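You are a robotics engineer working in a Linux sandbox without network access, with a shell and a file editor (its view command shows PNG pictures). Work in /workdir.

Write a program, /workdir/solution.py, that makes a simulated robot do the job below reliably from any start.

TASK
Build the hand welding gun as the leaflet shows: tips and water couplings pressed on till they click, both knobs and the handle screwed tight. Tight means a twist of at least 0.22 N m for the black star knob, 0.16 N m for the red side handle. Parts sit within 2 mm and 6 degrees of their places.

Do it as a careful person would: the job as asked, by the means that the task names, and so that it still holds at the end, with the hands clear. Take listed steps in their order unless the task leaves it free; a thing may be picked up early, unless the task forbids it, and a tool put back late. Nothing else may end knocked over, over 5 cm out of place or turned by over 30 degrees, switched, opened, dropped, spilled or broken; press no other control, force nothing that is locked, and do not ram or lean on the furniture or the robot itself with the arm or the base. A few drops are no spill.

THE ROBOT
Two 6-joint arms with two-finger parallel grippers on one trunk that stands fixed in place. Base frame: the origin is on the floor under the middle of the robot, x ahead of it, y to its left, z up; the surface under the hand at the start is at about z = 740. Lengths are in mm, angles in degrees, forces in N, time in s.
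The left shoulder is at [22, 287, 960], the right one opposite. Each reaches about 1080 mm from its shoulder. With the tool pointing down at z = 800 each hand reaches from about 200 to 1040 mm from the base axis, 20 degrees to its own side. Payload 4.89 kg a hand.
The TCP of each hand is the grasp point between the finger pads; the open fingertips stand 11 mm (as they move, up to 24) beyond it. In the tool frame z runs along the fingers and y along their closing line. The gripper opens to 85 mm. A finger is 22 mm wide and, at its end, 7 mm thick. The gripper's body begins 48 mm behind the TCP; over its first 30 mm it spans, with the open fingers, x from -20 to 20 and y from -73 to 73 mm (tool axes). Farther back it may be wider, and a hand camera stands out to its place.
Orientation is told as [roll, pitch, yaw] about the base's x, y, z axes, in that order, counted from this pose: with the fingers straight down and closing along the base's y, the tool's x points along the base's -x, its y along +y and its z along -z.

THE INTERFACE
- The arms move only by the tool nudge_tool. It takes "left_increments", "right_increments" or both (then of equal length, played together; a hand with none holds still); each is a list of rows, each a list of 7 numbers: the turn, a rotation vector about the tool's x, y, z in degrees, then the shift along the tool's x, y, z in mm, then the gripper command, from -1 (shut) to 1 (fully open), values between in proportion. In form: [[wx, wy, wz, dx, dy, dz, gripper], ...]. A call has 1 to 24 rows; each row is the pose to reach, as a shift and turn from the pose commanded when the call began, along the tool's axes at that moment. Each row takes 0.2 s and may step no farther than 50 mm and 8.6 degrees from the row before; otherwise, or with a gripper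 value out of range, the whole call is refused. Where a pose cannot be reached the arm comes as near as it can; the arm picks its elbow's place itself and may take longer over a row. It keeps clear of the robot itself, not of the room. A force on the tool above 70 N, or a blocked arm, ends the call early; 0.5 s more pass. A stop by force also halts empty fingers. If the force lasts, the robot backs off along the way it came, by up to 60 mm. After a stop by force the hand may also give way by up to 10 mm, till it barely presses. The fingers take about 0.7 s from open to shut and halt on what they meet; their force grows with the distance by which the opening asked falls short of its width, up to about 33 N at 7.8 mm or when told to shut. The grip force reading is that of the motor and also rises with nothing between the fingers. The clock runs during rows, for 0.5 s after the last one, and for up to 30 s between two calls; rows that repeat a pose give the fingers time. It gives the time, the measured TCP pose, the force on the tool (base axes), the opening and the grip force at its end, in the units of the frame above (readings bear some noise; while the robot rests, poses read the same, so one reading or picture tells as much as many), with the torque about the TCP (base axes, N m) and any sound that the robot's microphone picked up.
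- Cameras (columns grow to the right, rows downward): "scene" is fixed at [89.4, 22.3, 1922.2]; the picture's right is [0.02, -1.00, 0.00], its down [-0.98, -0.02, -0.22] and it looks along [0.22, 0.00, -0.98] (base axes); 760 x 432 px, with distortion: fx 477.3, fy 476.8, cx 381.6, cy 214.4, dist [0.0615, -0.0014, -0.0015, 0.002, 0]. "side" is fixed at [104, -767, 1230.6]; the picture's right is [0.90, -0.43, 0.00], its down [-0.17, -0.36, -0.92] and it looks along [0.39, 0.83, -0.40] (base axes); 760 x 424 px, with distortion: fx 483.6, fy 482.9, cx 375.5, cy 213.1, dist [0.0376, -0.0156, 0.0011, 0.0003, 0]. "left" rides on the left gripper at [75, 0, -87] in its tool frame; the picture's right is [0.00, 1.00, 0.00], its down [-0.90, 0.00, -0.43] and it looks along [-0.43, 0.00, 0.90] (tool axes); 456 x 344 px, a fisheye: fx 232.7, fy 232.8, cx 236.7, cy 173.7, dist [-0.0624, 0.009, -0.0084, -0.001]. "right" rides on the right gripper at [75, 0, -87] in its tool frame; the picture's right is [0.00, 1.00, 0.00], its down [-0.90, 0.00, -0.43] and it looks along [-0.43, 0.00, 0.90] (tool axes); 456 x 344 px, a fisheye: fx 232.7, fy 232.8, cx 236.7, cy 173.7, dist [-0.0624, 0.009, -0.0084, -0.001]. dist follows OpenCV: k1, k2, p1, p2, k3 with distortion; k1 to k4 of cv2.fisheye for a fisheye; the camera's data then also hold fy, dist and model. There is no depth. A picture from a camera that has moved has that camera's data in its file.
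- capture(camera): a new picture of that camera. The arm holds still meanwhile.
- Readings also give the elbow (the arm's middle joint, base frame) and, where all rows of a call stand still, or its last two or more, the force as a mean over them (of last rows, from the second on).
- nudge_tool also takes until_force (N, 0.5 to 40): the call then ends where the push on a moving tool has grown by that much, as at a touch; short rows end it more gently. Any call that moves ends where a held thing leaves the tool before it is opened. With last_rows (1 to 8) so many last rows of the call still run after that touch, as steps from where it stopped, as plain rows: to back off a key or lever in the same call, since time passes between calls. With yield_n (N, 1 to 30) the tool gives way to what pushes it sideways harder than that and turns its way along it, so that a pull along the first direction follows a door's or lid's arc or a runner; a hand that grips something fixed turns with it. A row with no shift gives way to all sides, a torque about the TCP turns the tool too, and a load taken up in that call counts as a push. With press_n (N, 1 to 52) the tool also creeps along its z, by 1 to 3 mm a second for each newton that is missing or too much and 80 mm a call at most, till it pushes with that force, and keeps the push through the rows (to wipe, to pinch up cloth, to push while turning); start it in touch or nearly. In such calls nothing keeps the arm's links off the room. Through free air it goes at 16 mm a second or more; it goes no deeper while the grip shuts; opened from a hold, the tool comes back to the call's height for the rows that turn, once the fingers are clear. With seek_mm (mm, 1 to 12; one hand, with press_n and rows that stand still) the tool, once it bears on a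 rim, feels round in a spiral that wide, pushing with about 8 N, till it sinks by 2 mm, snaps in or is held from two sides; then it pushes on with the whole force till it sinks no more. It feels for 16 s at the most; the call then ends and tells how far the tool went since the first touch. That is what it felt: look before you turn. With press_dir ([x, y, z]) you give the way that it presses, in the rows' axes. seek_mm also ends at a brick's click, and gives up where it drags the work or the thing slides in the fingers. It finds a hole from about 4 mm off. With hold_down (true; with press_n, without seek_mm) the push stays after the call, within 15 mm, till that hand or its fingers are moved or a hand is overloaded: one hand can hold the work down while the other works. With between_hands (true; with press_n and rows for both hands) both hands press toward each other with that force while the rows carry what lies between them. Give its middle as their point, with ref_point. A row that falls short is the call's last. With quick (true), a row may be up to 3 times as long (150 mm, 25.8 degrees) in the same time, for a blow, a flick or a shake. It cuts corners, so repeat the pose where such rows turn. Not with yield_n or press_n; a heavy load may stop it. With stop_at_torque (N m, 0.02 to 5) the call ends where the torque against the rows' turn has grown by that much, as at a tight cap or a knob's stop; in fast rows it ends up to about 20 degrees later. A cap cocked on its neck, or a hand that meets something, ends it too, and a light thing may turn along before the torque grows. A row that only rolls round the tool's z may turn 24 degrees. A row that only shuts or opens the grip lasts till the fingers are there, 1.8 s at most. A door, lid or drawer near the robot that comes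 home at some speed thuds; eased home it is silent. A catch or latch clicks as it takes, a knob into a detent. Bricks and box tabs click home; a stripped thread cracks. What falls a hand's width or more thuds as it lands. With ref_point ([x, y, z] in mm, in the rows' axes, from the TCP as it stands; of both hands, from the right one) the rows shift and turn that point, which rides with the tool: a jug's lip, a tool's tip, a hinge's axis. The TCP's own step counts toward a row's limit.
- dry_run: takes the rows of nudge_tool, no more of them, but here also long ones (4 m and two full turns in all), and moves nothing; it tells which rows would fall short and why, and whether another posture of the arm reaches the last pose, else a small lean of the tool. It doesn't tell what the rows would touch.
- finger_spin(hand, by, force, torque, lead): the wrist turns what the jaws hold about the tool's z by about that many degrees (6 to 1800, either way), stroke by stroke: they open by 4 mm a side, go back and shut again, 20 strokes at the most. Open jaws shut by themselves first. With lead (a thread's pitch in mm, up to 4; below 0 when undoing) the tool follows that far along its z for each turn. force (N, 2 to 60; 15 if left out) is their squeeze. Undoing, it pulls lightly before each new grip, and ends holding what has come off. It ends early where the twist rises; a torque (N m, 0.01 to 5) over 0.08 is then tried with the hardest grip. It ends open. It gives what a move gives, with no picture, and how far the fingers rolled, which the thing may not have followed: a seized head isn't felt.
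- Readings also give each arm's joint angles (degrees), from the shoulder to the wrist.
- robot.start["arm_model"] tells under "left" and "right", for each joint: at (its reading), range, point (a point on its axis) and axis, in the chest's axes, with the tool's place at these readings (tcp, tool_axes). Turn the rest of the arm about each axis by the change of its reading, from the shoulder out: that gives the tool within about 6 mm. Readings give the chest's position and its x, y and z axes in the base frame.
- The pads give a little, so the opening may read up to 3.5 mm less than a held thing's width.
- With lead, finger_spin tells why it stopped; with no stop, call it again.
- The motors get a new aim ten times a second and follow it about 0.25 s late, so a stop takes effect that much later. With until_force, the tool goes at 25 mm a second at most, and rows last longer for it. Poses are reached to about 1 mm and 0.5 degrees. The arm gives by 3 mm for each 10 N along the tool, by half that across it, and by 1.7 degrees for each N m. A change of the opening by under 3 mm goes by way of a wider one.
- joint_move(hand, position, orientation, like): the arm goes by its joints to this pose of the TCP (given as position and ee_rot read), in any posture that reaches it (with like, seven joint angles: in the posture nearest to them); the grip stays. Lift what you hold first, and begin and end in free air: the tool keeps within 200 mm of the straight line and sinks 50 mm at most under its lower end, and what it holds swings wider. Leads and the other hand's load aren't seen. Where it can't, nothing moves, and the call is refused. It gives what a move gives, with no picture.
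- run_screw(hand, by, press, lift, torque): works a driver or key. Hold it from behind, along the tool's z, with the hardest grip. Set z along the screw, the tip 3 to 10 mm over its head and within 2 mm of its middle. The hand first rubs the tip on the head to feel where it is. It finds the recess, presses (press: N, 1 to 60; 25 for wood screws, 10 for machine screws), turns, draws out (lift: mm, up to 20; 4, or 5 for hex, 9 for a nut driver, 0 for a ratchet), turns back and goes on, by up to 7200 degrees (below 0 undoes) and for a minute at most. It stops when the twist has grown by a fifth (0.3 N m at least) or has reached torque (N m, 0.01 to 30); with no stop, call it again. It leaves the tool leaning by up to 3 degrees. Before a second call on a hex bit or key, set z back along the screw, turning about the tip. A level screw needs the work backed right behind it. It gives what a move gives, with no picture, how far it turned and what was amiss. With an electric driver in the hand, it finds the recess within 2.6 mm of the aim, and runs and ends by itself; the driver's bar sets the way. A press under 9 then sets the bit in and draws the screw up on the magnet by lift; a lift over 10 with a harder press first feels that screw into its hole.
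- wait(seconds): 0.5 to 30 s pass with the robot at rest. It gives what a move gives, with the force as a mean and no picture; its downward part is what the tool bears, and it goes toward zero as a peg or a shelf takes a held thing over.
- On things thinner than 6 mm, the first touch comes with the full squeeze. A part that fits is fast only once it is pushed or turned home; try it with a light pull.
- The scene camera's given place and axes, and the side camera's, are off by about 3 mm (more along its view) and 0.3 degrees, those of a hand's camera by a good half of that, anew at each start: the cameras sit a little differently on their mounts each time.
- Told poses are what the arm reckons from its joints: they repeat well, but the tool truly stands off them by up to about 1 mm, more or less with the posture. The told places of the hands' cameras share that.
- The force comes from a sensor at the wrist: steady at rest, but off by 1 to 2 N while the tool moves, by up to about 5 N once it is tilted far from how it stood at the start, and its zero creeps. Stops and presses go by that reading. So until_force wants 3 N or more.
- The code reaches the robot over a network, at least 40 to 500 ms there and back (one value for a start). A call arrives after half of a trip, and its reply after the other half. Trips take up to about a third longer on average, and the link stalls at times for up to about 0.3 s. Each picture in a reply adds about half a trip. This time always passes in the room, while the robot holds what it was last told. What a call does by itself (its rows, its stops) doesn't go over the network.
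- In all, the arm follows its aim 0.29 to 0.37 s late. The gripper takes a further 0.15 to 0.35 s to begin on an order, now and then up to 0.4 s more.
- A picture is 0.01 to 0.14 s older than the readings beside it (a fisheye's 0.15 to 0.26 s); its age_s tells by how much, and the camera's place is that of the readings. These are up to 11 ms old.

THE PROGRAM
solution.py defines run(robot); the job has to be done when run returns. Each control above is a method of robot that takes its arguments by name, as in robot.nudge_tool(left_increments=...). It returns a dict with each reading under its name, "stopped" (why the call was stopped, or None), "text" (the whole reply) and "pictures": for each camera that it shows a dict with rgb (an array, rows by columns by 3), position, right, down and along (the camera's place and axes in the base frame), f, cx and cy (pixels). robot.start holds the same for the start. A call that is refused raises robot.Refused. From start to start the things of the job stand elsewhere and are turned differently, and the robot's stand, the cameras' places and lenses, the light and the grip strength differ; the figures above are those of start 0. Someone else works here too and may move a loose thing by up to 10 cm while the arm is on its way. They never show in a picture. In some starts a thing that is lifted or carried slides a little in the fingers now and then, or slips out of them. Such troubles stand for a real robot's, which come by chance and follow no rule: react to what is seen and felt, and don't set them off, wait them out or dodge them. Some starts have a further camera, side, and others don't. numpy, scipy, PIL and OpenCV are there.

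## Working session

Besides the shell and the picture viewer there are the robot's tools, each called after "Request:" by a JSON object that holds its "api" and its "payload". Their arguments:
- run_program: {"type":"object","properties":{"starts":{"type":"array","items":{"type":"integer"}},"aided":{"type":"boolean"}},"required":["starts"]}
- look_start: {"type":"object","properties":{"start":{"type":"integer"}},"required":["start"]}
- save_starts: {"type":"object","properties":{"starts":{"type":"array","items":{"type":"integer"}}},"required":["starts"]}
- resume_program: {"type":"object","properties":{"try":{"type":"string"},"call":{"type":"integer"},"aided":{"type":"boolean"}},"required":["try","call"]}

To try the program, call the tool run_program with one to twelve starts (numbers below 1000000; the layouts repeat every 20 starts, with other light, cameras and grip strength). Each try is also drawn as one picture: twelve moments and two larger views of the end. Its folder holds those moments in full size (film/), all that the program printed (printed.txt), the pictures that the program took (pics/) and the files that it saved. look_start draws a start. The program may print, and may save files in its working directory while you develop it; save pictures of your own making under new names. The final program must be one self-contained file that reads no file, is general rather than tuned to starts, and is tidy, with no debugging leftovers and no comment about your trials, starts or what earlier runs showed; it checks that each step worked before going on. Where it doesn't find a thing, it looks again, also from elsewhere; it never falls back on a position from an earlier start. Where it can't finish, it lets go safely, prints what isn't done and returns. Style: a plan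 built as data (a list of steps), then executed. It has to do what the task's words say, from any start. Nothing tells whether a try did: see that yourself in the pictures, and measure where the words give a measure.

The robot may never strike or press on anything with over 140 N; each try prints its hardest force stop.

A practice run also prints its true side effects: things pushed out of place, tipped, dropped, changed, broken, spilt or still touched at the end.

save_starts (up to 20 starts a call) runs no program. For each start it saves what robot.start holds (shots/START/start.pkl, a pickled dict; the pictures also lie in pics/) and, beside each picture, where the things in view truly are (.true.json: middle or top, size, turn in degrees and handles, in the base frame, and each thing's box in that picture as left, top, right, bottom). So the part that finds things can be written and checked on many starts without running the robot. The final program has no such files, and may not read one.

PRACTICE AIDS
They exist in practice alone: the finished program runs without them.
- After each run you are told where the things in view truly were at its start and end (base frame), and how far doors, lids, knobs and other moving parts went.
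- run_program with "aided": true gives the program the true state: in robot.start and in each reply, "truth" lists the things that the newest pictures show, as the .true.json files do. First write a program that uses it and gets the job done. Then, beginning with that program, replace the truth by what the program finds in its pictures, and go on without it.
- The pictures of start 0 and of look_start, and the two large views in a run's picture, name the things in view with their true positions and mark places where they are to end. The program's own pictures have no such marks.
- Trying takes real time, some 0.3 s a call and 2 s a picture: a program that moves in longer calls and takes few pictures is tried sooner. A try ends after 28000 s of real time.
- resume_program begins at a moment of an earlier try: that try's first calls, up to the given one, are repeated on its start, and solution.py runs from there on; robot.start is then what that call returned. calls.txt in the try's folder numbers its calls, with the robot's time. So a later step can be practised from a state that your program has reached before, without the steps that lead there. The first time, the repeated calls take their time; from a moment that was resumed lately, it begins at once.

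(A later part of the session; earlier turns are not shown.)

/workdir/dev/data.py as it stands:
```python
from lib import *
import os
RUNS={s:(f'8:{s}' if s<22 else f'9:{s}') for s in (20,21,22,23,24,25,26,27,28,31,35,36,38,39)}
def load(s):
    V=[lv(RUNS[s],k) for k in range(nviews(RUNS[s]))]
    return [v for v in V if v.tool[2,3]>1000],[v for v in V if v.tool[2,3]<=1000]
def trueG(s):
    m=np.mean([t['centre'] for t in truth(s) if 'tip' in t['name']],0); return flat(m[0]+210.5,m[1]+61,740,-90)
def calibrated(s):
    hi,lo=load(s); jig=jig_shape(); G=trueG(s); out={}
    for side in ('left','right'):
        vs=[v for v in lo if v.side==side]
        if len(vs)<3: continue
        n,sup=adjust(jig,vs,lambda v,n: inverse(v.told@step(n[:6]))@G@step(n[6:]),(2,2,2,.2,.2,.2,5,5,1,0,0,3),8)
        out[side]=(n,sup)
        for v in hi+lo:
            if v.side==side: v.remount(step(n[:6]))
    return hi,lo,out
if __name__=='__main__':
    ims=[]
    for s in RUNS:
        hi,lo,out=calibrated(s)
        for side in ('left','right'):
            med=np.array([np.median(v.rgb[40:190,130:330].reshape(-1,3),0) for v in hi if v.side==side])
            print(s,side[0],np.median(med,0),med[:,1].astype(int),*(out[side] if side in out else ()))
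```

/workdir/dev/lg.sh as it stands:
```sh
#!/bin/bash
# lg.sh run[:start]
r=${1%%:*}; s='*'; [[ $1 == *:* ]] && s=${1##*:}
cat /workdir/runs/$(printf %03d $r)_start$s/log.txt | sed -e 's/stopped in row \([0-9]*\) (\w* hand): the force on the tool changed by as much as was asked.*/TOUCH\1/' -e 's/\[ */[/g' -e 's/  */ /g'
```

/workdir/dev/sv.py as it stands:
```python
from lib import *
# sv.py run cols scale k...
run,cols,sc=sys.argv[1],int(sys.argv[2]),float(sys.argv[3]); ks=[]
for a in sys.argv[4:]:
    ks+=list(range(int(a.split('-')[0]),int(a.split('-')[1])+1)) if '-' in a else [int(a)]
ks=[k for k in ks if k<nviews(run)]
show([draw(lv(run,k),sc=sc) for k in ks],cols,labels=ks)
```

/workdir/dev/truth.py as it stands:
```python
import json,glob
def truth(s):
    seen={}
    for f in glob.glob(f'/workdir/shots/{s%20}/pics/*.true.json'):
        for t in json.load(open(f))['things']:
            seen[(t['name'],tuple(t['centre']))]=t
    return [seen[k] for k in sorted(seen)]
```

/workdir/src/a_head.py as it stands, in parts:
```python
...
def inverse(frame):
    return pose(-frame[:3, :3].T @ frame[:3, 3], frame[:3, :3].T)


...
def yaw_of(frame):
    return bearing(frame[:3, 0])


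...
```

View /workdir/t.png

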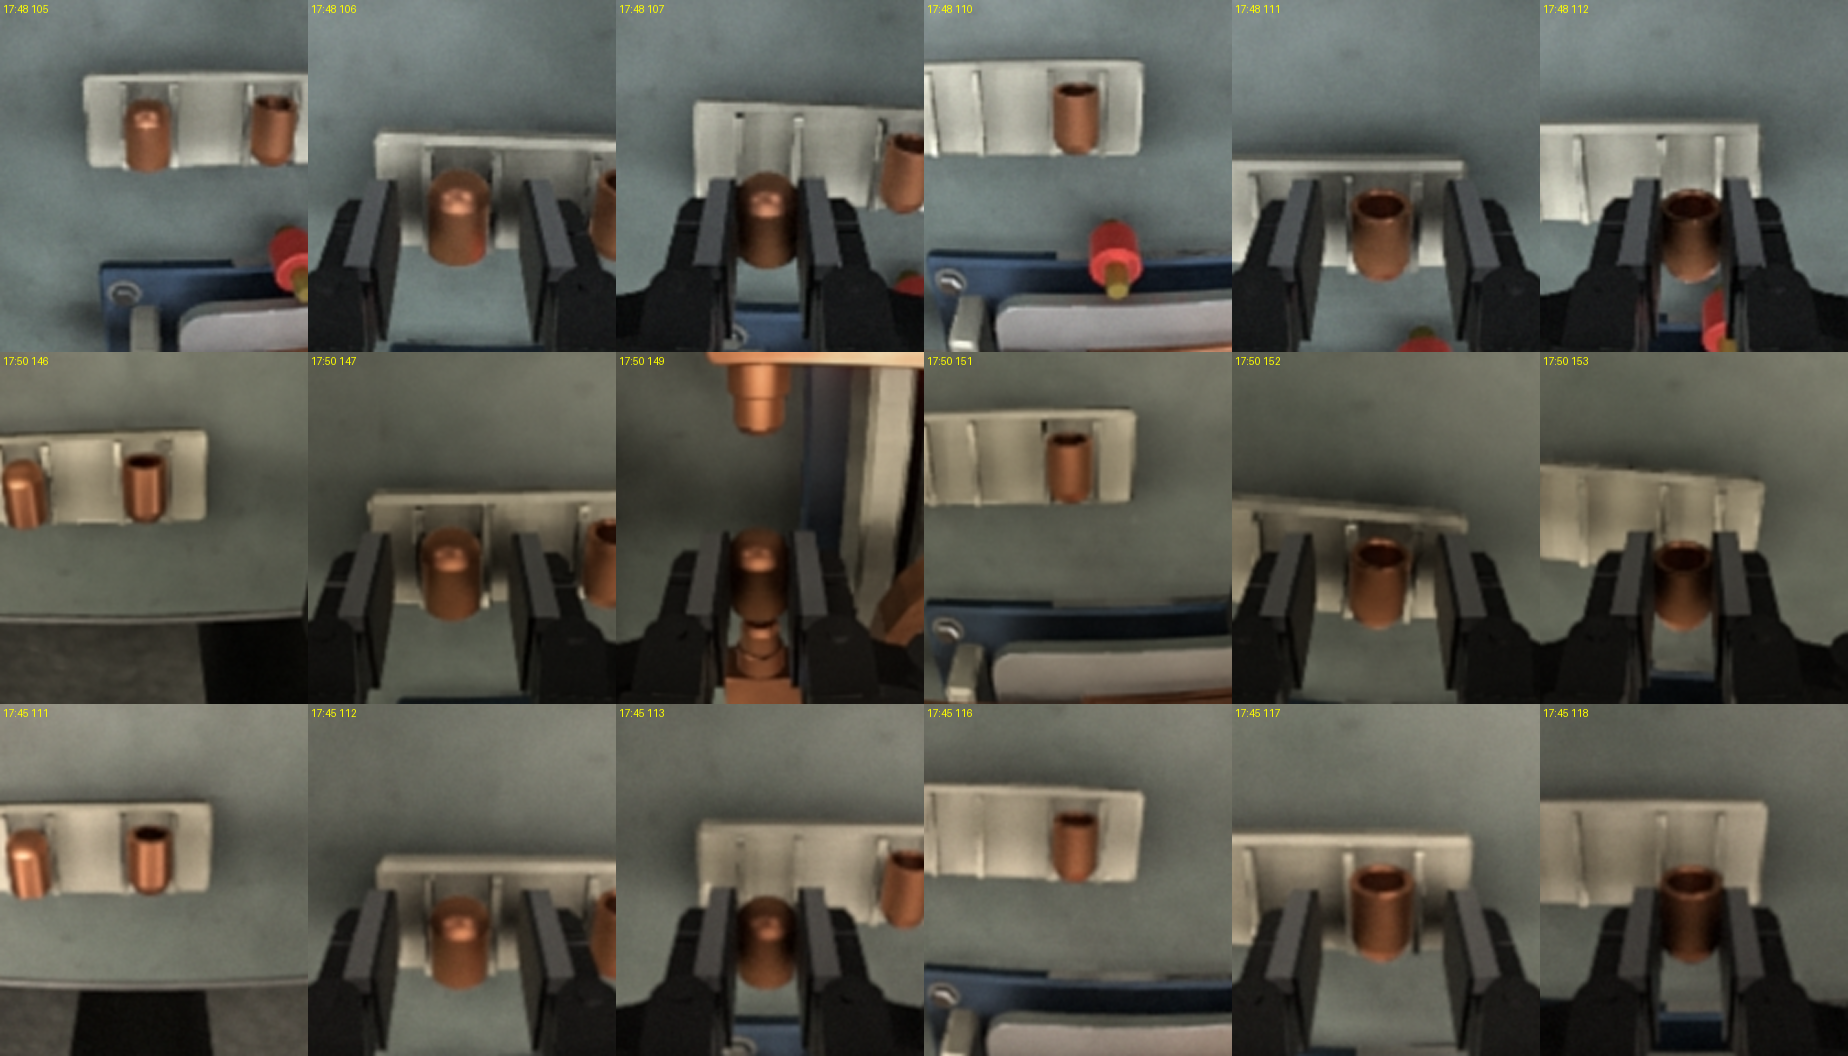

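```bash
cd /workdir/dev; ./lg.sh 17:46 | grep -E "^found|^calib" | cut -c1-120; ./lg.sh 17:46 | sed -n '/spacer on the pivot/,$p' | cut -c1-170 | grep -v "^ #" | head -50; python3 sv.py 17:46 3 1.3 75 76 77 78 79 80
```

```text
calibrated right jig [2.3 2.77 -2.21 -0.1 0.07 -0.07 -2.75 1.47 0.08 0. 0. -0.27] 0.79
calibrated left jig [-0.28 1.13 -0.46 -0.03 -0.05 -0.34 0.37 1.73 -0.7 0. 0. 0.04] 0.79
found leaflet [745.51 114.73 872.5 ] 4.4 1.0 0.15
found tray [283.71 10.49 745.75] -0.24 1.0 0.2
found rack [478.77 -144.41 753.5 ] -0.04 1.0 0.19
found side plate [473.08 -272.19 758.25] -90.04 1.0 0.29
found shunt [653.58 446.83 747. ] -166.93 1.0 0.24
found short arm [389.11 449.77 747.9 ] -91.06 1.0 0.22
found long arm [296.58 476.77 760. ] -86.04 1.0 0.2
found air cylinder [477.87 473.23 759.65] -119.08 1.0 0.16
found flanged bush [287.98 -258.92 750.5 ] 0.0 1.0 0.26
found nylon spacer [308.51 -198.24 753. ] 0.0 1.0 0.25
found nylon spacer [491.36 -76.52 753. ] 0.0 1.0 0.24
found nylon spacer [639.04 -131.85 753. ] 0.0 1.0 0.22
found side handle [606.22 227.46 782.65] 0.0 1.0 0.18
found steel collar [311.97 232.15 745.9 ] 0.0 1.0 0.17
found steel collar [440.37 -72.2 745.9 ] 0.0 1.0 0.15
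found red coupling [596.47 -180.43 760.5 ] 0.0 1.0 0.15
found star knob [260.26 -106.46 751. ] -8.98 1.0 0.15
found clevis pin [580.05 -87.8 758. ] 0.0 1.0 0.14
found star knob [441.59 -400.61 751. ] 21.52 1.0 0.14
found clevis pin [358.75 -216.37 758. ] 0.0 1.0 0.13
found tip [641.61 -132.03 751.35] 0.0 1.0 0.12
found tip [311.18 -198.17 751.35] 0.0 1.0 0.11
found blue coupling [381.68 -396.15 760.5 ] 0.0 1.0 0.1
== spacer on the pivot
way nylon spacer left 1.76 1.0 0.74 0.01 0.0 33.8
 view 75
close look nylon spacer [(array([0.4 , 0.23, 0. ]), array([0., 0., 1.]), 0.0, np.float32(0.2797579))]
 view 76
between [0. 0. 0.] 0.0
TROUBLE the nylon spacer is not between the fingers
way nylon spacer left 2.03 0.0 2.02 0.01 0.0 29.8
 view 77
close look nylon spacer [(array([-0.14, -6.17, -2.1 ]), array([-0.93, 0.37, 0. ]), 158.53581897426793, np.float32(0.122724056))]
TROUBLE no way to take hold
way nylon spacer left 2.23 0.0 2.13 0.1 0.0 29.8
 view 78
close look nylon spacer [(array([8.51, -2.58, -2.1 ]), array([-0.59, -0.81, 0. ]), -126.17868580736157, np.float32(0.11643167))]
TROUBLE no way to take hold
way nylon spacer right 2.61 1.5 0.08 0.03 0.0 37.8
 view 79
close look nylon spacer [(array([-1.87, -0.06, 0. ]), array([0., 0., 1.]), 0.0, np.float32(0.32584524))]
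 view 80
between [-0.19 -0.34 0. ] 0.67
held nylon spacer [-1.0, 0.0, 0.0, -0.334, 0.0, 1.0, 0.0, 0.0, 0.0, 0.0, -1.0, 36.3014]
 view 81
gauge [0.64 0.82 0. -0. 0. -0. ] 0.76 [0.12 0.78 0.76 0. -0. -0. ] 0.76
 view 82
gauge [-0.74 -0.23 0. -0. 0. 0. ] 0.71 [-0.36 -0.17 -0.54 -0. 0. 0.02] 0.7
jig [-0.02 -0.43 0. ] 0.77
landed [-0.19 0.28 0.42]
 view 83
placed [-0.38 -0.09 0. ] -0.0 0.76
== spacer on the plain stud
detour inf None
TROUBLE the tip cannot be gripped where it lies
detour inf None
TROUBLE the tip cannot be gripped where it lies
detour inf None
TROUBLE the tip cannot be gripped where it lies
detour inf None
TROUBLE the tip cannot be gripped where it lies
detour inf None
TROUBLE the tip cannot be gripped where it lies
detour inf None
TROUBLE the tip cannot be gripped where it lies
detour inf None
TROUBLE the tip cannot be gripped where it lies
```

View /workdir/t.png

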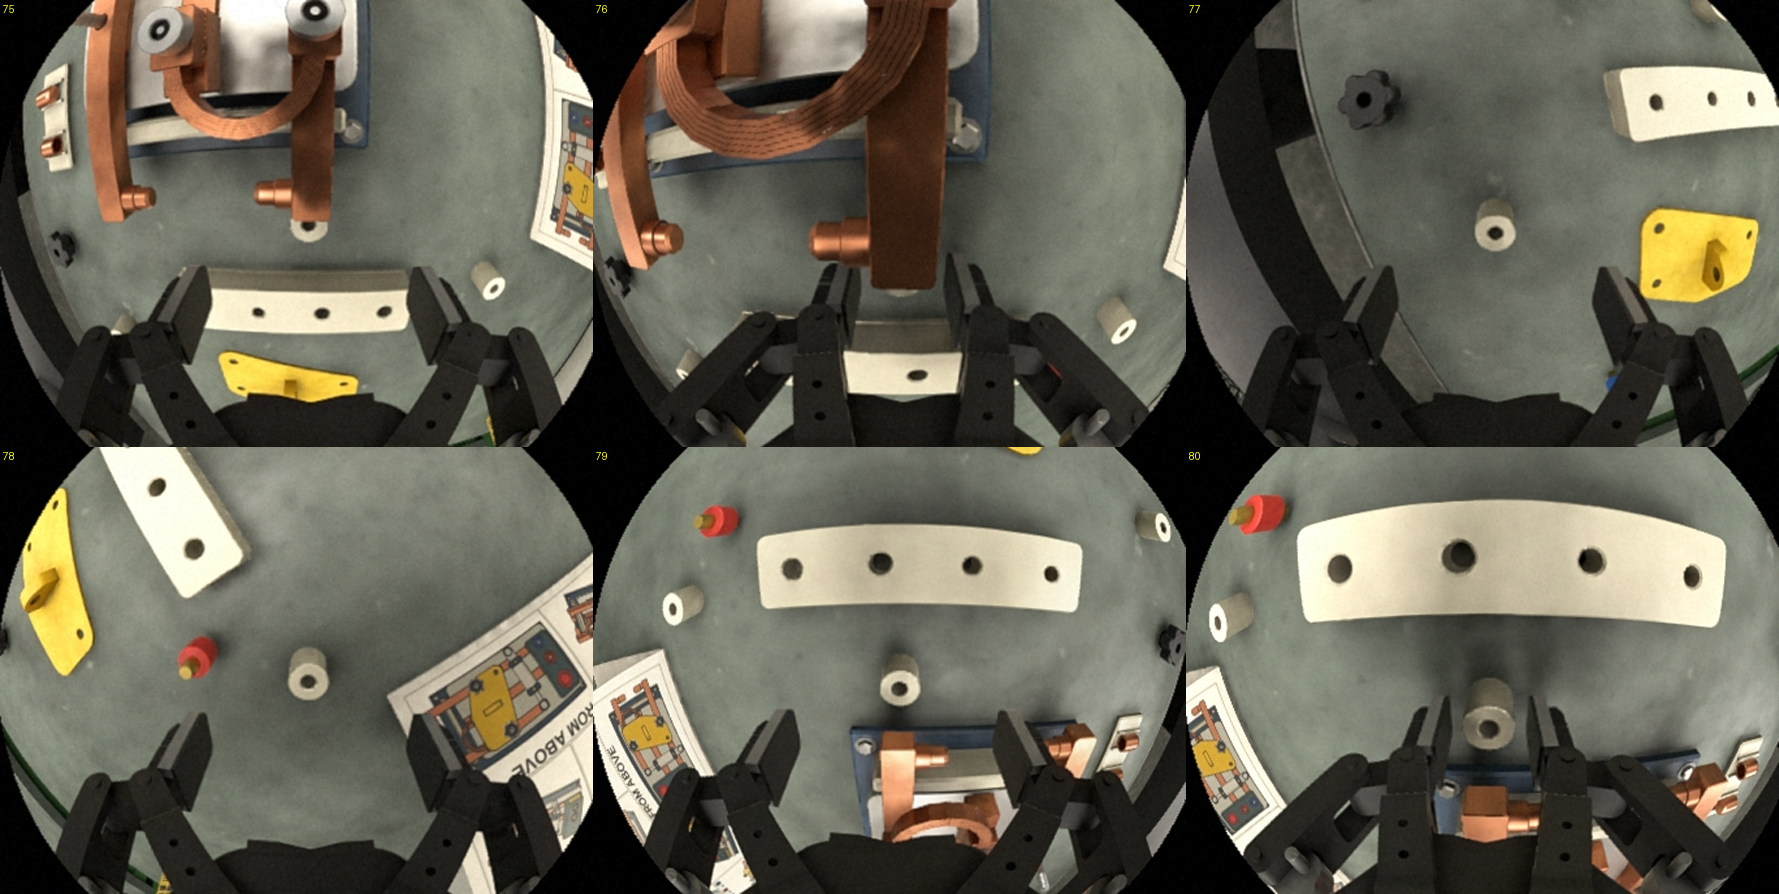

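```bash
cd /workdir/dev; for s in 41 47 49; do echo "#### $s"; ./lg.sh 17:$s | cut -c1-190 | grep -B7 -A1 -E "left the tool; the|has left the fingers" | grep -vE "^TROUBLE stopped|view" | sed -e 's/T=\[[^]]*\]//' -e 's/stopped in row \([0-9]*\).*/DROP row \1/' | cut -c1-150; done; ./lg.sh 10 | grep -B6 "left the tool" | cut -c1-150 | head -12
```

```text
#### 41
close look clevis pin [(array([-1.04, 0.09, 0. ]), array([0., 0., 1.]), 0.0, np.float32(0.18706392))]
 #186 t=383.8 l p=[535.3 -232.2 789.4] r=[-0.2, 0.2, -44.9] F=[0.1 0.1 0. ]  w=33.6 g=0.0
 #187 t=385.2 l p=[535.3 -232.2 789.5] r=[-0.2, 0.1, -44.9] F=[0. -0.2 0.1]  w=33.6 g=0.1
between [0.21 0.11 0. ] 0.43
 #189 t=388.2 l p=[535.3 -232.2 789.5] r=[-0.2, 0.1, -44.9] F=[-0.2 -0.3 0.6]  w=18.0 g=23.2
held clevis pin [-1.0, 0.0, 0.0, 0.4509, 0.0, 1.0, 0.0, 0.0, 0.0, 0.0, -1.0, 49.5005]
 #190 t=390.7 l p=[535.1 -232. 814.4] r=[-0.2, 0.2, -44.9] F=[0.4 -0.1 -1.1]  w=0.0 g=18.7 DROP row 5
 #191 t=392.2 l p=[535.1 -232. 814.3] r=[-0.2, 0.2, -44.9] F=[0.3 0. -0.9]  w=0.0 g=18.6
#### 47
between [0.03 -0.33 0. ] 0.87
 #125 t=264.6 l p=[337.2 444.2 768. ] r=[-0.4, 29.9, -91.0] F=[-0.5 0.3 -0.5]  w=18.0 g=25.4
held long arm [-0.866, 0.0, 0.5, 18.724, 0.0, 1.0, 0.0, 0.0, -0.5, 0.0, -0.866, 43.063]
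 #126 t=266.6 l p=[337.5 444. 793.1] r=[-0.4, 29.8, -91.0] F=[-1.2 1. -6.7]  w=18.0 g=26.3
gauge [3.38 0.12 -0. -0. 0. 0.03] 0.73 [2.1 0.1 5.17 0. 1.77 0.05] 0.79
 #128 t=270.2 l p=[375. 395.6 881.4] r=[-0.5, 30.3, -91.1] F=[0.2 0.5 -1.1]  w=0.0 g=20.7 DROP row 8
 #129 t=271.7 l p=[373.9 396.1 881.3] r=[-0.5, 30.3, -91.0] F=[-0.9 0.9 -0.7]  w=0.0 g=20.7
#### 49
 #92 t=202.8 l p=[434.7 -208.6 772. ] r=[-0.1, 0.1, -135.2] F=[-0.7 -1.1 -0.4]  w=33.6 g=0.1
between [0.24 -0.07 0. ] 0.58
 #94 t=204.5 l p=[434.8 -208.6 772.3] r=[-0.1, 0.1, -135.2] F=[-0.3 -0.7 0.2]  w=17.5 g=31.0
held flanged bush [-1.0, 0.0, 0.0, -0.0175, 0.0, 1.0, 0.0, 0.0, 0.0, 0.0, -1.0, 32.2996]
 #95 t=206.2 l p=[434.8 -208.6 797.3] r=[-0.1, 0.1, -135.2] F=[0.5 -0.8 -1.4]  w=2.1 g=1.8
TROUBLE the flanged bush has left the fingers
 #97 t=207.2 l p=[434.8 -208.6 797.2] r=[-0.1, 0.1, -135.2] F=[0.2 -0.6 -1.7]  w=0.0 g=25.0 DROP row 1
 #98 t=208.4 l p=[434.8 -208.6 797.2] r=[-0.1, 0.1, -135.2] F=[0. -0.2 -1.8]  w=0.0 g=24.7
--
close look air cylinder [(array([0.17, -0.1 , 0. ]), array([0., 0., 1.]), 91.14170528508464, np.float32(0.24109122))]
 #217 t=409.4 l p=[648.2 637.7 771.7] r=[-0.1, 0.2, 91.1] F=[-0.2 -0.4 -1.2]  w=46.5 g=0.0
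 #218 t=410.6 l p=[648.3 637.6 771.9] r=[-0.1, 0.2, 91.1] F=[-0.2 -0.5 -1. ]  w=46.5 g=0.0
between [-0.33 -0.35 0. ] 0.49
 #220 t=412.6 l p=[648.3 637.8 770.8] r=[-0.2, 0.2, 91.1] F=[-0.4 0. -0.6]  w=30.8 g=31.3
held air cylinder [-1.0, 0.0, 0.0, -5.6713, 0.0, 1.0, 0.0, 0.0, 0.0, 0.0, -1.0, 30.7776]
 #221 t=414.8 l p=[647.9 637.4 796.2] r=[-0.1, 0.2, 91.1] F=[-0.6 -0.4 -1.5]  w=0.0 g=25.0 DROP row 5
 #222 t=416.0 l p=[647.8 637.4 796.2] r=[-0.1, 0.2, 91.1] F=[-0.5 0. -1.3]  w=0.0 g=25.1
 #196 t=425.2 r p=[456.1 -248.7 818.3] r=[0.0, 0.0, 16.6] F=[0.1 0.1 0.1] T=[-0.02 0.04 0.02] w=27.8 g=0.0
 #197 t=428.1 r p=[456. -248.3 778.5] r=[0.0, 0.0, 16.6] F=[0. 0.1 0.1] T=[-0.02 0.01 0.02] w=27.8 g=0.1
 #198 t=429.6 r p=[456. -248.3 778.5] r=[0.0, 0.0, 16.6] F=[-0.5 -0.2 -0.1] T=[0.05 -0.02 0.04] w=11.8 g=32.9
 view 67
held [9.09 0.59 38.5 ] [0. 0. -0.13] 0.8794583576475759 nominal [9. 0. 38.3]
== put plate
 #200 t=433.0 r p=[449.2 -99.4 930. ] r=[-0.3, 0.0, -22.3] F=[0. 0.2 -0.6] T=[-0.03 0.03 0. ] w=0.0 g=26.6 heard: thud stopped in row 12 (right hand):
```

```bash
cd /workdir/dev; ls ../runs/017_start41; grep -n "" ../runs/017_start41/calls.txt | sed -n '186,192p' | cut -c1-600
```

```text
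calls.txt
film
film.png
log.txt
pics
printed.txt
solution.py
views
186:186 385.2 s nudge_tool
187:187 385.6 s capture
188:188 388.2 s nudge_tool
189:189 390.7 s nudge_tool
190:190 392.2 s nudge_tool
191:191 397.6 s nudge_tool
192:192 398.0 s capture
```

```bash
cd /workdir/dev; ./lg.sh 17:41 | sed -n '/refound/,$p' | grep -v "^ #" | cut -c1-170 | head -48; python3 sv.py 17:41 4 1 56 57 58 64 65 66 67 68 69 70 71 72
```

```text
refound clevis pin [569.45 -200.91 758. ] [0. 0. -1.] 0.21
way clevis pin left 0.43 0.0 0.24 0.2 0.0 33.8
 view 60
close look clevis pin [(array([-0.03, -0.12, 0. ]), array([0., 0., 1.]), 0.0, np.float32(0.22663142))]
 view 61
between [-0.1 -0.51 0. ] 0.64
held clevis pin [-1.0, 0.0, 0.0, -0.7678, 0.0, 1.0, 0.0, 0.0, 0.0, 0.0, -1.0, 49.3008]
 view 62
gauge [0.19 0.72 0. -0. -0. -0. ] 0.62 [-0.14 1.02 0.49 0. -0. -0.01] 0.61
 view 63
gauge [0.5 -0.83 -0. -0. -0. 0. ] 0.68 [0.07 -0.82 0.61 -0. -0. 0. ] 0.68
jig [-0.2 0.19 0. ] 0.8
landed [-0.03 0.02 1.03]
 view 64
placed [0.21 0.42 0. ] 0.0 0.58
== clevis pin through the rod's eye
detour inf None
way clevis pin left 1.0 1.0 0.0 0.0 0.0 33.8
 view 65
close look clevis pin [(array([0.23, -0.03, 0. ]), array([0., 0., -1.]), 180.0, np.float32(0.14782351))]
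 view 66
between [0.39 -0.43 0. ] 0.52
held clevis pin [1.0, 0.0, -0.0, 0.0672, 0.0, 1.0, 0.0, 0.0, 0.0, 0.0, 1.0, -9.3999]
 view 67
gauge [-0.14 -0.12 0. -0. -0. -0. ] 0.37 [0.13 -0.1 -0.62 -0. -0. -0. ] 0.38
 view 68
gauge [-0.44 -0.46 0. -0. 0. -0. ] 0.45 [0.04 -0.45 -0.84 -0. 0. -0. ] 0.45
 view 69
close look clevis pin [(array([-0.99, -0.48, 0. ]), array([0., -0., -1.]), 135.0, np.float32(0.15944804))]
TROUBLE no way to take hold
detour inf None
way clevis pin left 1.0 1.0 0.0 0.0 0.0 33.8
 view 70
close look clevis pin [(array([-0.02, 0.07, 0. ]), array([0., 0., -1.]), 180.0, np.float32(0.13578922))]
 view 71
between [0.5 -0.12 0. ] 0.55
held clevis pin [1.0, 0.0, -0.0, 0.3982, 0.0, 1.0, 0.0, 0.0, 0.0, 0.0, 1.0, -9.1993]
 view 72
gauge [-0.79 -0.64 0. -0. 0. -0. ] 0.36 [-0.02 -0.65 -1.24 0. 0. -0. ] 0.36
 view 73
gauge [-0.85 -0.9 -0. -0. 0. -0. ] 0.45 [0.04 -0.93 -1.71 0. 0. -0.01] 0.47
 view 74
close look clevis pin [(array([-0.56, 0.2 , 0. ]), array([0., 0., -1.]), 180.0, np.float32(0.15276852))]
TROUBLE no way to take hold
detour inf None
way clevis pin left 1.0 1.0 0.0 0.0 0.0 33.8
 view 75
close look clevis pin [(array([0.07, 0.01, 0. ]), array([0., 0., -1.]), 180.0, np.float32(0.14652893))]
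```

View /workdir/t.png

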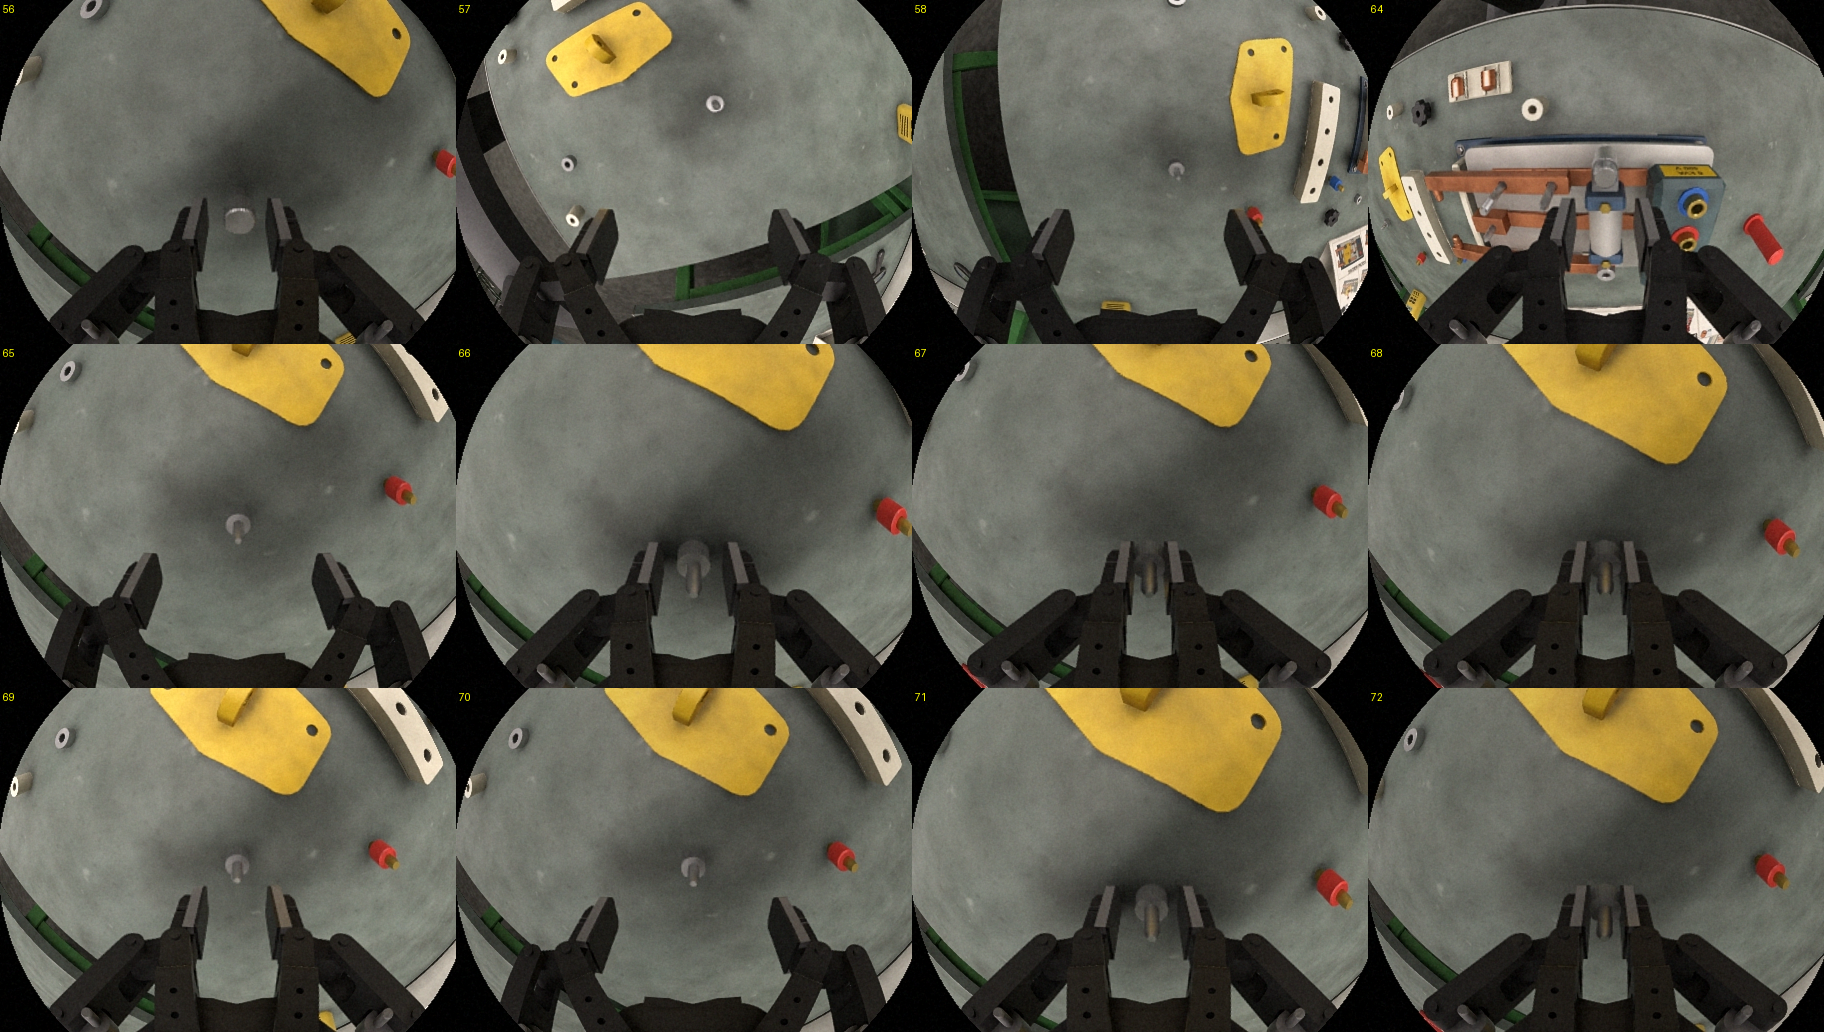

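```bash
cd /workdir/dev; echo 49; ./lg.sh 17:49 | sed -n '/shunt on its/,$p' | sed -e 's/T=\[[^]]*\]//' | cut -c1-200 | head -22; echo 44;  ./lg.sh 17:44 | sed -n '/long arm on/,$p' | sed -e 's/T=\[[^]]*\]//' | cut -c1-200 | head -24; ./lg.sh 17:44 | grep -E "^found (long|short|air|shunt)"; python3 sv.py 17:55 3 1.3 61 62 63
```

```text
49
== shunt on its two studs
way shunt left 6.15 2.0 1.85 2.29 15.0 35.6
 #289 t=518.8 l p=[880.5 119.7 982.1] r=[0.3, 11.7, -98.4] F=[-1.1 0.1 -0.8]  w=85.0 g=0.1 left hand out of reach, approached as far as the arm can: row 22 (row 22: joint 3 at its end (1 is at the sho
TROUBLE the robot refused: row 1 steps farther than a row can; nothing moved
 #291 t=520.1 l p=[880.5 119.8 982.2] r=[0.3, 11.7, -98.4] F=[-0.9 0. -0.7]  w=85.0 g=0.1
way shunt left 5.93 2.0 1.63 2.29 15.0 35.6
 #294 t=523.2 l p=[881.8 118.3 982. ] r=[0.5, 12.1, -99.8] F=[-1. 0.3 -1. ]  w=85.0 g=0.0 left hand out of reach, approached as far as the arm can: row 2 (row 2: joint 3 at its end (1 is at the should
TROUBLE the hand did not get to its place
 #295 t=524.4 l p=[882. 118.4 982.2] r=[0.6, 12.1, -99.8] F=[-0.9 -0.1 -0.3]  w=85.0 g=0.1
way shunt left 5.92 2.0 1.63 2.29 15.0 35.6
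 #298 t=527.6 l p=[883.4 117.1 981.8] r=[0.9, 12.5, -100.7] F=[-0.4 -0.9 -0.4]  w=85.0 g=0.1 left hand out of reach, approached as far as the arm can: row 2 (row 2: joint 3 at its end (1 is at the sho
TROUBLE the hand did not get to its place
 #299 t=528.8 l p=[883.4 117.1 982. ] r=[0.9, 12.5, -100.7] F=[-0.8 -0.6 -0.9]  w=85.0 g=0.0
way shunt left 5.92 2.0 1.63 2.29 15.0 35.6
 #302 t=532.0 l p=[884.5 116.2 982.3] r=[0.7, 12.8, -102.1] F=[-1.1 -1. -0.5]  w=85.0 g=0.1 left hand out of reach, approached as far as the arm can: row 2 (row 2: joint 3 at its end (1 is at the shou
TROUBLE the hand did not get to its place
 #303 t=533.2 l p=[884.6 116. 982.7] r=[0.8, 12.7, -102.0] F=[-1.2 -0.4 -0.7]  w=85.0 g=0.0
way shunt left 5.92 2.0 1.62 2.29 15.0 35.6
 #306 t=536.5 l p=[886.5 115.2 982.5] r=[1.0, 13.1, -103.1] F=[-0.5 -0.2 -1.6]  w=85.0 g=0.0 left hand out of reach, approached as far as the arm can: row 2 (row 2: joint 3 at its end (1 is at the sho
TROUBLE the hand did not get to its place
 #307 t=537.8 l p=[886.5 115. 982.5] r=[1.0, 13.1, -103.1] F=[-0.6 -0.6 -1.3]  w=85.0 g=0.1
way shunt left 5.92 2.0 1.62 2.29 15.0 35.6
44
== long arm on the bush
 #90 t=210.2 l p=[200.8 720.7 1039.8] r=[-0.3, -0.1, -0.1] F=[0. -0.3 -0.4]  w=84.8 g=0.1
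out of reach [array([[0.11, -0.99, 0. , 296.29],
 [-0.99, -0.11, 0. , 379.93],
 [0. , 0. , -1. , 770.21],
 [0. , 0. , 0. , 1. ]])]
out of reach [array([[-0.11, 0.99, 0. , 296.29],
 [0.99, 0.11, 0. , 379.93],
 [0. , 0. , -1. , 770.21],
 [0. , 0. , 0. , 1. ]])]
TROUBLE no way to take hold
 #95 t=213.5 r p=[200.2 -720. 1040.3] r=[-0.1, 0.1, 0.0] F=[0.2 0.6 0.3]  w=85.1 g=0.0
detour inf None
TROUBLE the long arm cannot be gripped where it lies
 #96 t=218.0 r p=[200.2 -720. 1040.3] r=[-0.1, 0.1, 0.0] F=[-0.4 0.6 0.1]  w=85.1 g=0.1
detour inf None
TROUBLE the long arm cannot be gripped where it lies
 #97 t=221.9 r p=[200.2 -720. 1040.3] r=[-0.1, 0.1, 0.0] F=[-0.1 0.4 0. ]  w=85.1 g=0.0
detour inf None
TROUBLE the long arm cannot be gripped where it lies
 #98 t=227.2 r p=[200.2 -720. 1040.3] r=[-0.1, 0.1, 0.0] F=[-0.2 0.5 0.1]  w=85.1 g=0.1
detour inf None
TROUBLE the long arm cannot be gripped where it lies
 #99 t=231.3 r p=[200.2 -720. 1040.3] r=[-0.1, 0.1, 0.0] F=[0.1 0.6 0.2]  w=85.1 g=0.1
found shunt [471.81 435.56 747. ] -126.24 1.0 0.28
found short arm [359.68 481.74 747.9 ] -88.23 1.0 0.27
found long arm [287.17 409.34 760. ] -83.53 1.0 0.24
found air cylinder [595.35 579.93 759.65] 102.58 1.0 0.21
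```

View /workdir/t.png

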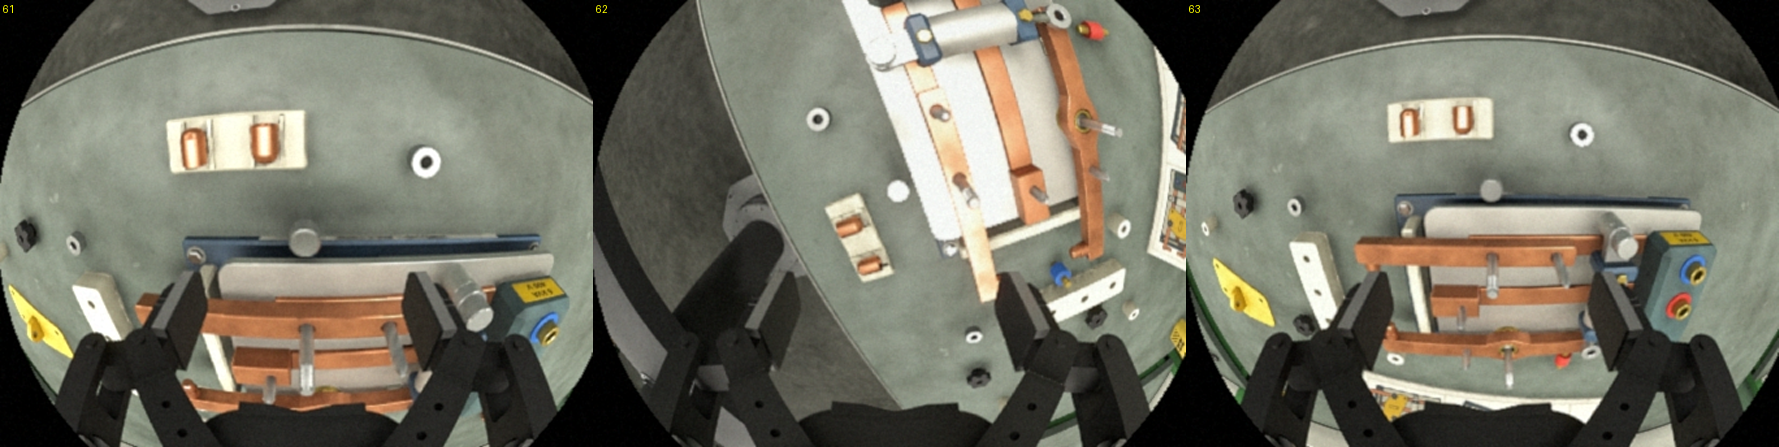

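```bash
cd /workdir/dev; python3 - <<'E'
from truth import truth
print(sorted({t['name'] for s in range(20) for t in truth(s)}))
print(truth(9)[0])
import numpy as np
for s in range(20):
    T=truth(s); g=lambda n:[t for t in T if n in t['name']]
    tr=g('tray'); lf=g('leaf')
    P=np.array(tr[0]['centre'][:2])+(210.5,61) if tr else None
    print(s,P,[(np.round(np.array(t['centre'][:2])-P),t.get('turn'),t.get('size')) for t in lf], [(np.round(np.array(t['centre'][:2])-P),t.get('turn')) for t in g('rack')])
E
cat t10.py; python3 sv.py 17:49 6 0.66 0-23
```

```text
['air cylinder', 'black star knob', 'clevis pin', 'copper gun tip', 'copper shunt', 'flanged bush', 'long copper arm', 'nylon spacer', 'short copper arm', 'steel collar', 'yellow side plate']
{'name': 'air cylinder', 'centre': [648.0, 644.0, 759.0], 'size': [34.0, 152.0, 39.0], 'yaw': 1.0, 'tilt': 0, 'foot_top_z': [740.0, 779.0], 'box': [402, 152, 434, 169]}
0 None [] []
1 None [] []
2 None [] []
3 None [] []
4 None [] []
5 None [] []
6 None [] []
7 None [] []
8 None [] []
9 None [] []
10 None [] []
11 None [] []
12 None [] []
13 None [] []
14 None [] []
15 None [] []
16 None [] []
17 None [] []
18 None [] []
19 None [] []
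from data import *
import sys
PARTS=[BUSH,LONG_ARM,SHORT_ARM,CYLINDER,PIN,PIN,SHUNT,COLLAR,COLLAR,SPACER,SPACER,SPACER,PLATE,KNOB,KNOB,TIP,TIP,HANDLE,RED_COUPLING,BLUE_COUPLING]
NAME={'flanged bush':BUSH,'long copper arm':LONG_ARM,'short copper arm':SHORT_ARM,'air cylinder':CYLINDER,'clevis pin':PIN,'copper shunt':SHUNT,'steel collar':COLLAR,'nylon spacer':SPACER,'yellow side plate':PLATE,'black star knob':KNOB,'copper gun tip':TIP}
def inventory(s):
    hi,lo,out=calibrated(s)
    bench={side:bench_colour([v for v in hi if v.side==side]) for side in ('left','right')}
    jig,=find(hi,bench,(250,-500),(950,700),[JIG],[])
    x,y=jig.frame[:2,3]
    leaf=find(hi,bench,(x,y-600),(x+400,y+600),[LEAFLET],[jig])
    known=[jig,Thing(BACKDROP,jig.frame)]+leaf
    return hi,known,find(hi,bench,(x-290,y-640),(x+295,y+640),[RACK,TRAY]+PARTS,known)
if __name__=='__main__':
  W={}
  for s in map(int,sys.argv[1:]) if sys.argv[1:] else RUNS:
    t0=time.time(); hi,known,found=inventory(s); G=trueG(s); o=[]
    for t in truth(s):
        d=min([np.linalg.norm(f.middle[:2]-t['centre'][:2]) for f in found if f.kind is NAME[t['name']]]+[999])
        if d>3.5: o.append(f"MISS {t['name']} {d:.0f}")
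    print(s,f'{time.time()-t0:.0f}s',len(found),'jig',known[0].frame[:2,3]-G[:2,3],f'{known[0].merit:.2f}','leaf',*[f'{k.frame[:2,3]-G[:2,3]} {yaw_of(k.frame):.0f} {k.merit:.2f}' for k in known[2:]],o,[f'{f.kind.name[:7]} {f.merit:.2f}' for f in sorted(found,key=lambda f:f.merit)[:4]],[(f.kind.name,round(f.frame[2,2],1)) for f in found if f.frame[2,2]<.9 and f.kind is not TIP],[(f.frame[:3,2].round(1)[0],f.frame[2,3].round()) for f in sorted(found,key=lambda f:f.middle[1]) if f.kind is TIP],flush=True)
    W[s]=[(t.kind.name,t.frame) for t in known+found]
  if not sys.argv[1:]: pickle.dump(W,open('worlds.pkl','wb'))
```

View /workdir/t.png

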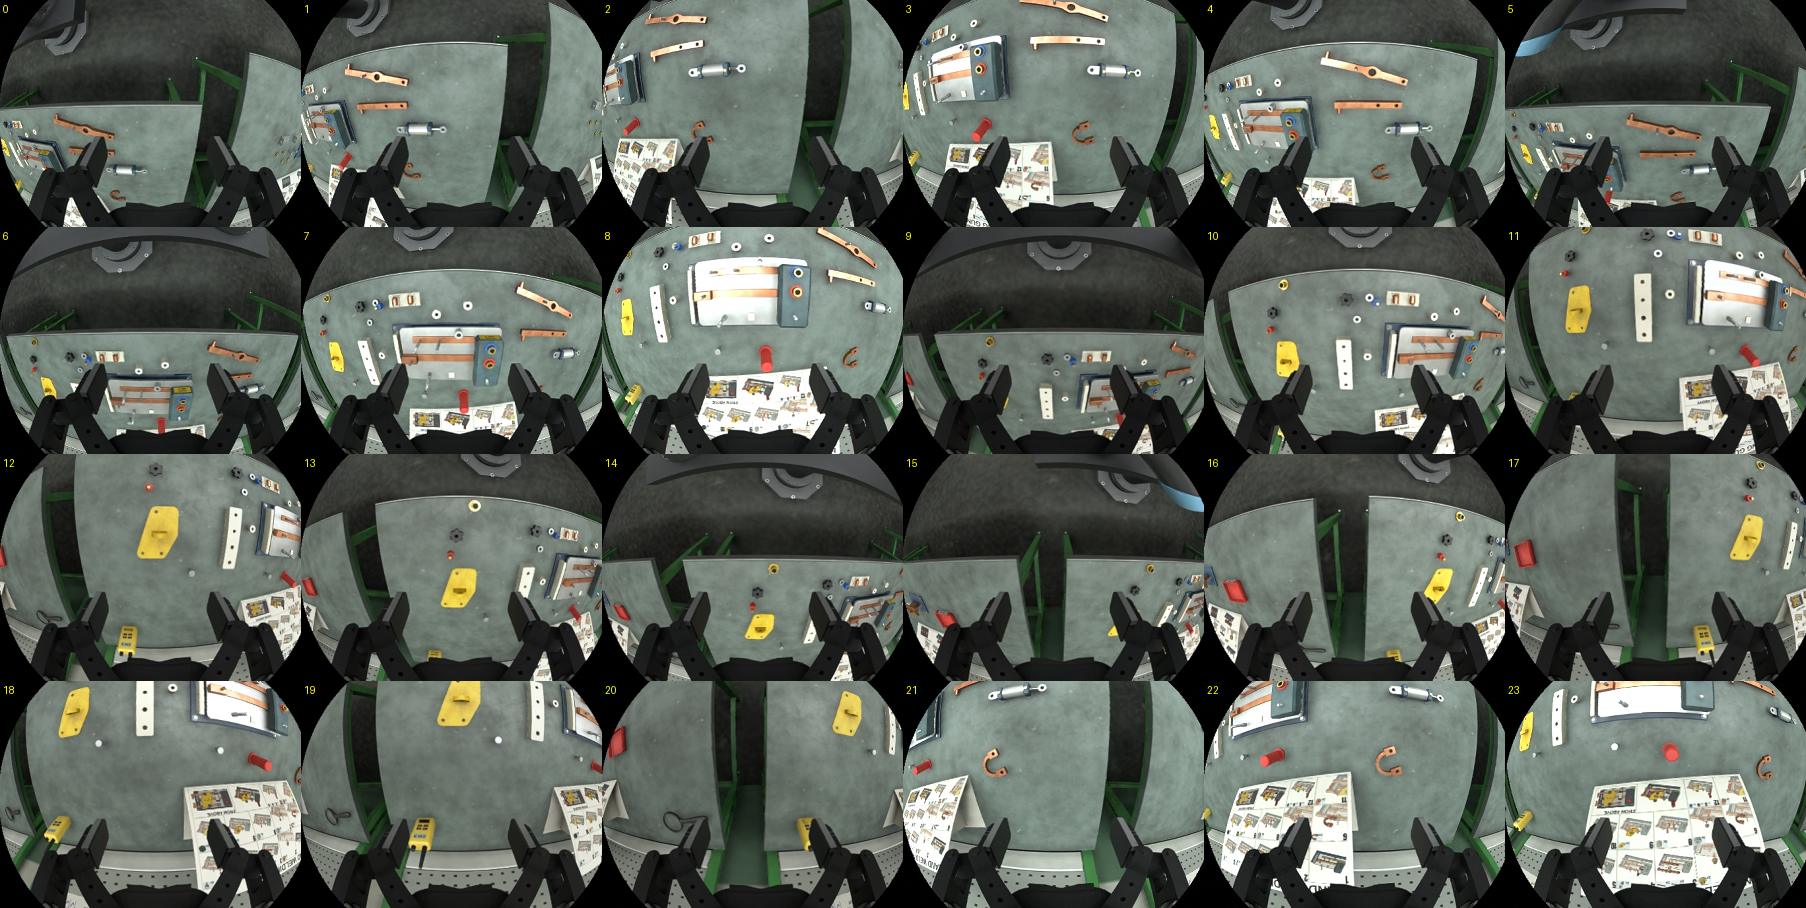

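```bash
cd /workdir/dev; cat data.py; cat > t21.py <<'E'
from lib import *
W=pickle.load(open('worlds.pkl','rb'))
for s,w in W.items():
    d=dict(w); G=d['jig']
    print(s, G[:2,3], f"{yaw_of(G):.1f}", *[f"{n} {(inverse(G)@d[n])[:2,3]} {yaw_of(d[n]):.0f}" for n in ('leaflet','rack','tray') if n in d])
E
python3 t21.py; for s in 40 41 44 45 46 47 48 49 50 55; do ./lg.sh 17:$s | grep -E "^found (leaflet|tray)" | tr '\n' ' '; echo; done
```

```text
from lib import *
import os
RUNS={s:(f'8:{s}' if s<22 else f'9:{s}') for s in (20,21,22,23,24,25,26,27,28,31,35,36,38,39)}
def load(s):
    V=[lv(RUNS[s],k) for k in range(nviews(RUNS[s]))]
    return [v for v in V if v.tool[2,3]>1000],[v for v in V if v.tool[2,3]<=1000]
def trueG(s):
    m=np.mean([t['centre'] for t in truth(s) if 'tip' in t['name']],0); return flat(m[0]+210.5,m[1]+61,740,-90)
def calibrated(s):
    hi,lo=load(s); jig=jig_shape(); G=trueG(s); out={}
    for side in ('left','right'):
        vs=[v for v in lo if v.side==side]
        if len(vs)<3: continue
        n,sup=adjust(jig,vs,lambda v,n: inverse(v.told@step(n[:6]))@G@step(n[6:]),(2,2,2,.2,.2,.2,5,5,1,0,0,3),8)
        out[side]=(n,sup)
        for v in hi+lo:
            if v.side==side: v.remount(step(n[:6]))
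    return hi,lo,out
if __name__=='__main__':
    ims=[]
    for s in RUNS:
        hi,lo,out=calibrated(s)
        for side in ('left','right'):
            med=np.array([np.median(v.rgb[40:190,130:330].reshape(-1,3),0) for v in hi if v.side==side])
            print(s,side[0],np.median(med,0),med[:,1].astype(int),*(out[side] if side in out else ()))
20 [494.68 169.7 ] -90.0 leaflet [ 28.14 180.81] -0 rack [215.31 -13.14] -0 tray [  59.81 -209.77] -0
21 [544.92 218.75] -90.1 leaflet [-135.07  175.99] 5 rack [214.25 -14.63] 0 tray [  59.68 -210.19] 0
22 [544.72 120.22] -90.0 leaflet [-114.48  125.16] 4 rack [216.3  -14.62] -0 tray [  60.41 -210.12] 0
23 [545.11 219.82] -89.9 leaflet [ 12.83 149.76] 2 rack [215.74 -15.11] 0 tray [  60.31 -210.22] 0
24 [494.72 169.67] -90.1 leaflet [-93.72 162.76] -2 rack [215.15 -15.17] -0 tray [  60.52 -209.85] -0
25 [594.59  69.64] -89.8 leaflet [ 39.98 158.42] 6 rack [214.28 -14.98] 0 tray [  59.33 -210.07] 0
26 [494.79  69.47] -90.0 leaflet [-41.12 173.98] 4 rack [215.61 -14.82] -0 tray [  60.43 -209.64] -0
27 [543.89 219.22] -89.9 leaflet [-18.65 178.14] -0 rack [215.27 -13.57] -0 tray [  59.89 -209.26] 0
28 [543.96 220.68] -89.9 leaflet [ 68.14 136.94] -13 rack [215.9  -13.99] -0 tray [  60.42 -209.42] -0
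31 [545.05 219.78] -90.0 leaflet [ -9.11 121.06] -1 rack [214.06 -15.47] -0 tray [  59.28 -210.59] 0
35 [745.39 215.89] -90.3 leaflet [  7.87 182.08] -12 rack [213.55 -12.66] -0 tray [  59.61 -207.86] 0
36 [493.91 219.18] -89.8 leaflet [  9.63 148.29] 0 rack [214.53 -14.81] -0 tray [  59.01 -210.29] -0
38 [494.98 221.02] -90.0 leaflet [-139.99  183.83] 10 rack [216.1  -14.83] -0 tray [  60.18 -210.22] 0
39 [495.13 169.29] -90.1 leaflet [-132.58  141.74] -1 rack [213.32 -14.9 ] -0 tray [  58.03 -210.  ] -0
found leaflet [754.88 145.68 872.5 ] -0.51 1.0 0.14 found tray [285.19 110.11 745.75] 0.02 1.0 0.32 
found leaflet [797.98 357.28 872.5 ] 4.99 1.0 0.17 found tray [334. 158.93 745.75] 0.08 1.0 0.32 
found leaflet [734.18 263.25 872.5 ] -1.85 1.0 0.16 found tray [284.57 108.86 745.75] 0.02 1.0 0.27 
found leaflet [829.8 38.15 872.5 ] 6.36 1.0 0.17 found tray [385.65 9.15 745.75] -0.01 1.0 0.32 
found leaflet [745.51 114.73 872.5 ] 4.4 1.0 0.15 found tray [283.71 10.49 745.75] -0.24 1.0 0.2 
found leaflet [801.16 234.88 872.5 ] -0.06 1.0 0.08 found tray [335.41 159.04 745.75] -0.13 1.0 0.17 
found leaflet [754.76 138.44 872.5 ] -13.11 1.0 0.17 found tray [334.06 160.04 745.75] -0.3 1.0 0.29 
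found leaflet [949. 435.27 872.5 ] 5.38 1.0 0.07 found tray [484.72 110.57 745.75] -0.13 1.0 0.28 
found leaflet [780.8 192.25 872.5 ] 4.45 1.0 0.18 found tray [334.67 160.07 745.75] 0.0 1.0 0.2 
found leaflet [993.96 171.07 872.5 ] -11.72 1.0 0.11 found tray [535.01 160.57 745.75] 0.19 1.0 0.3 
```

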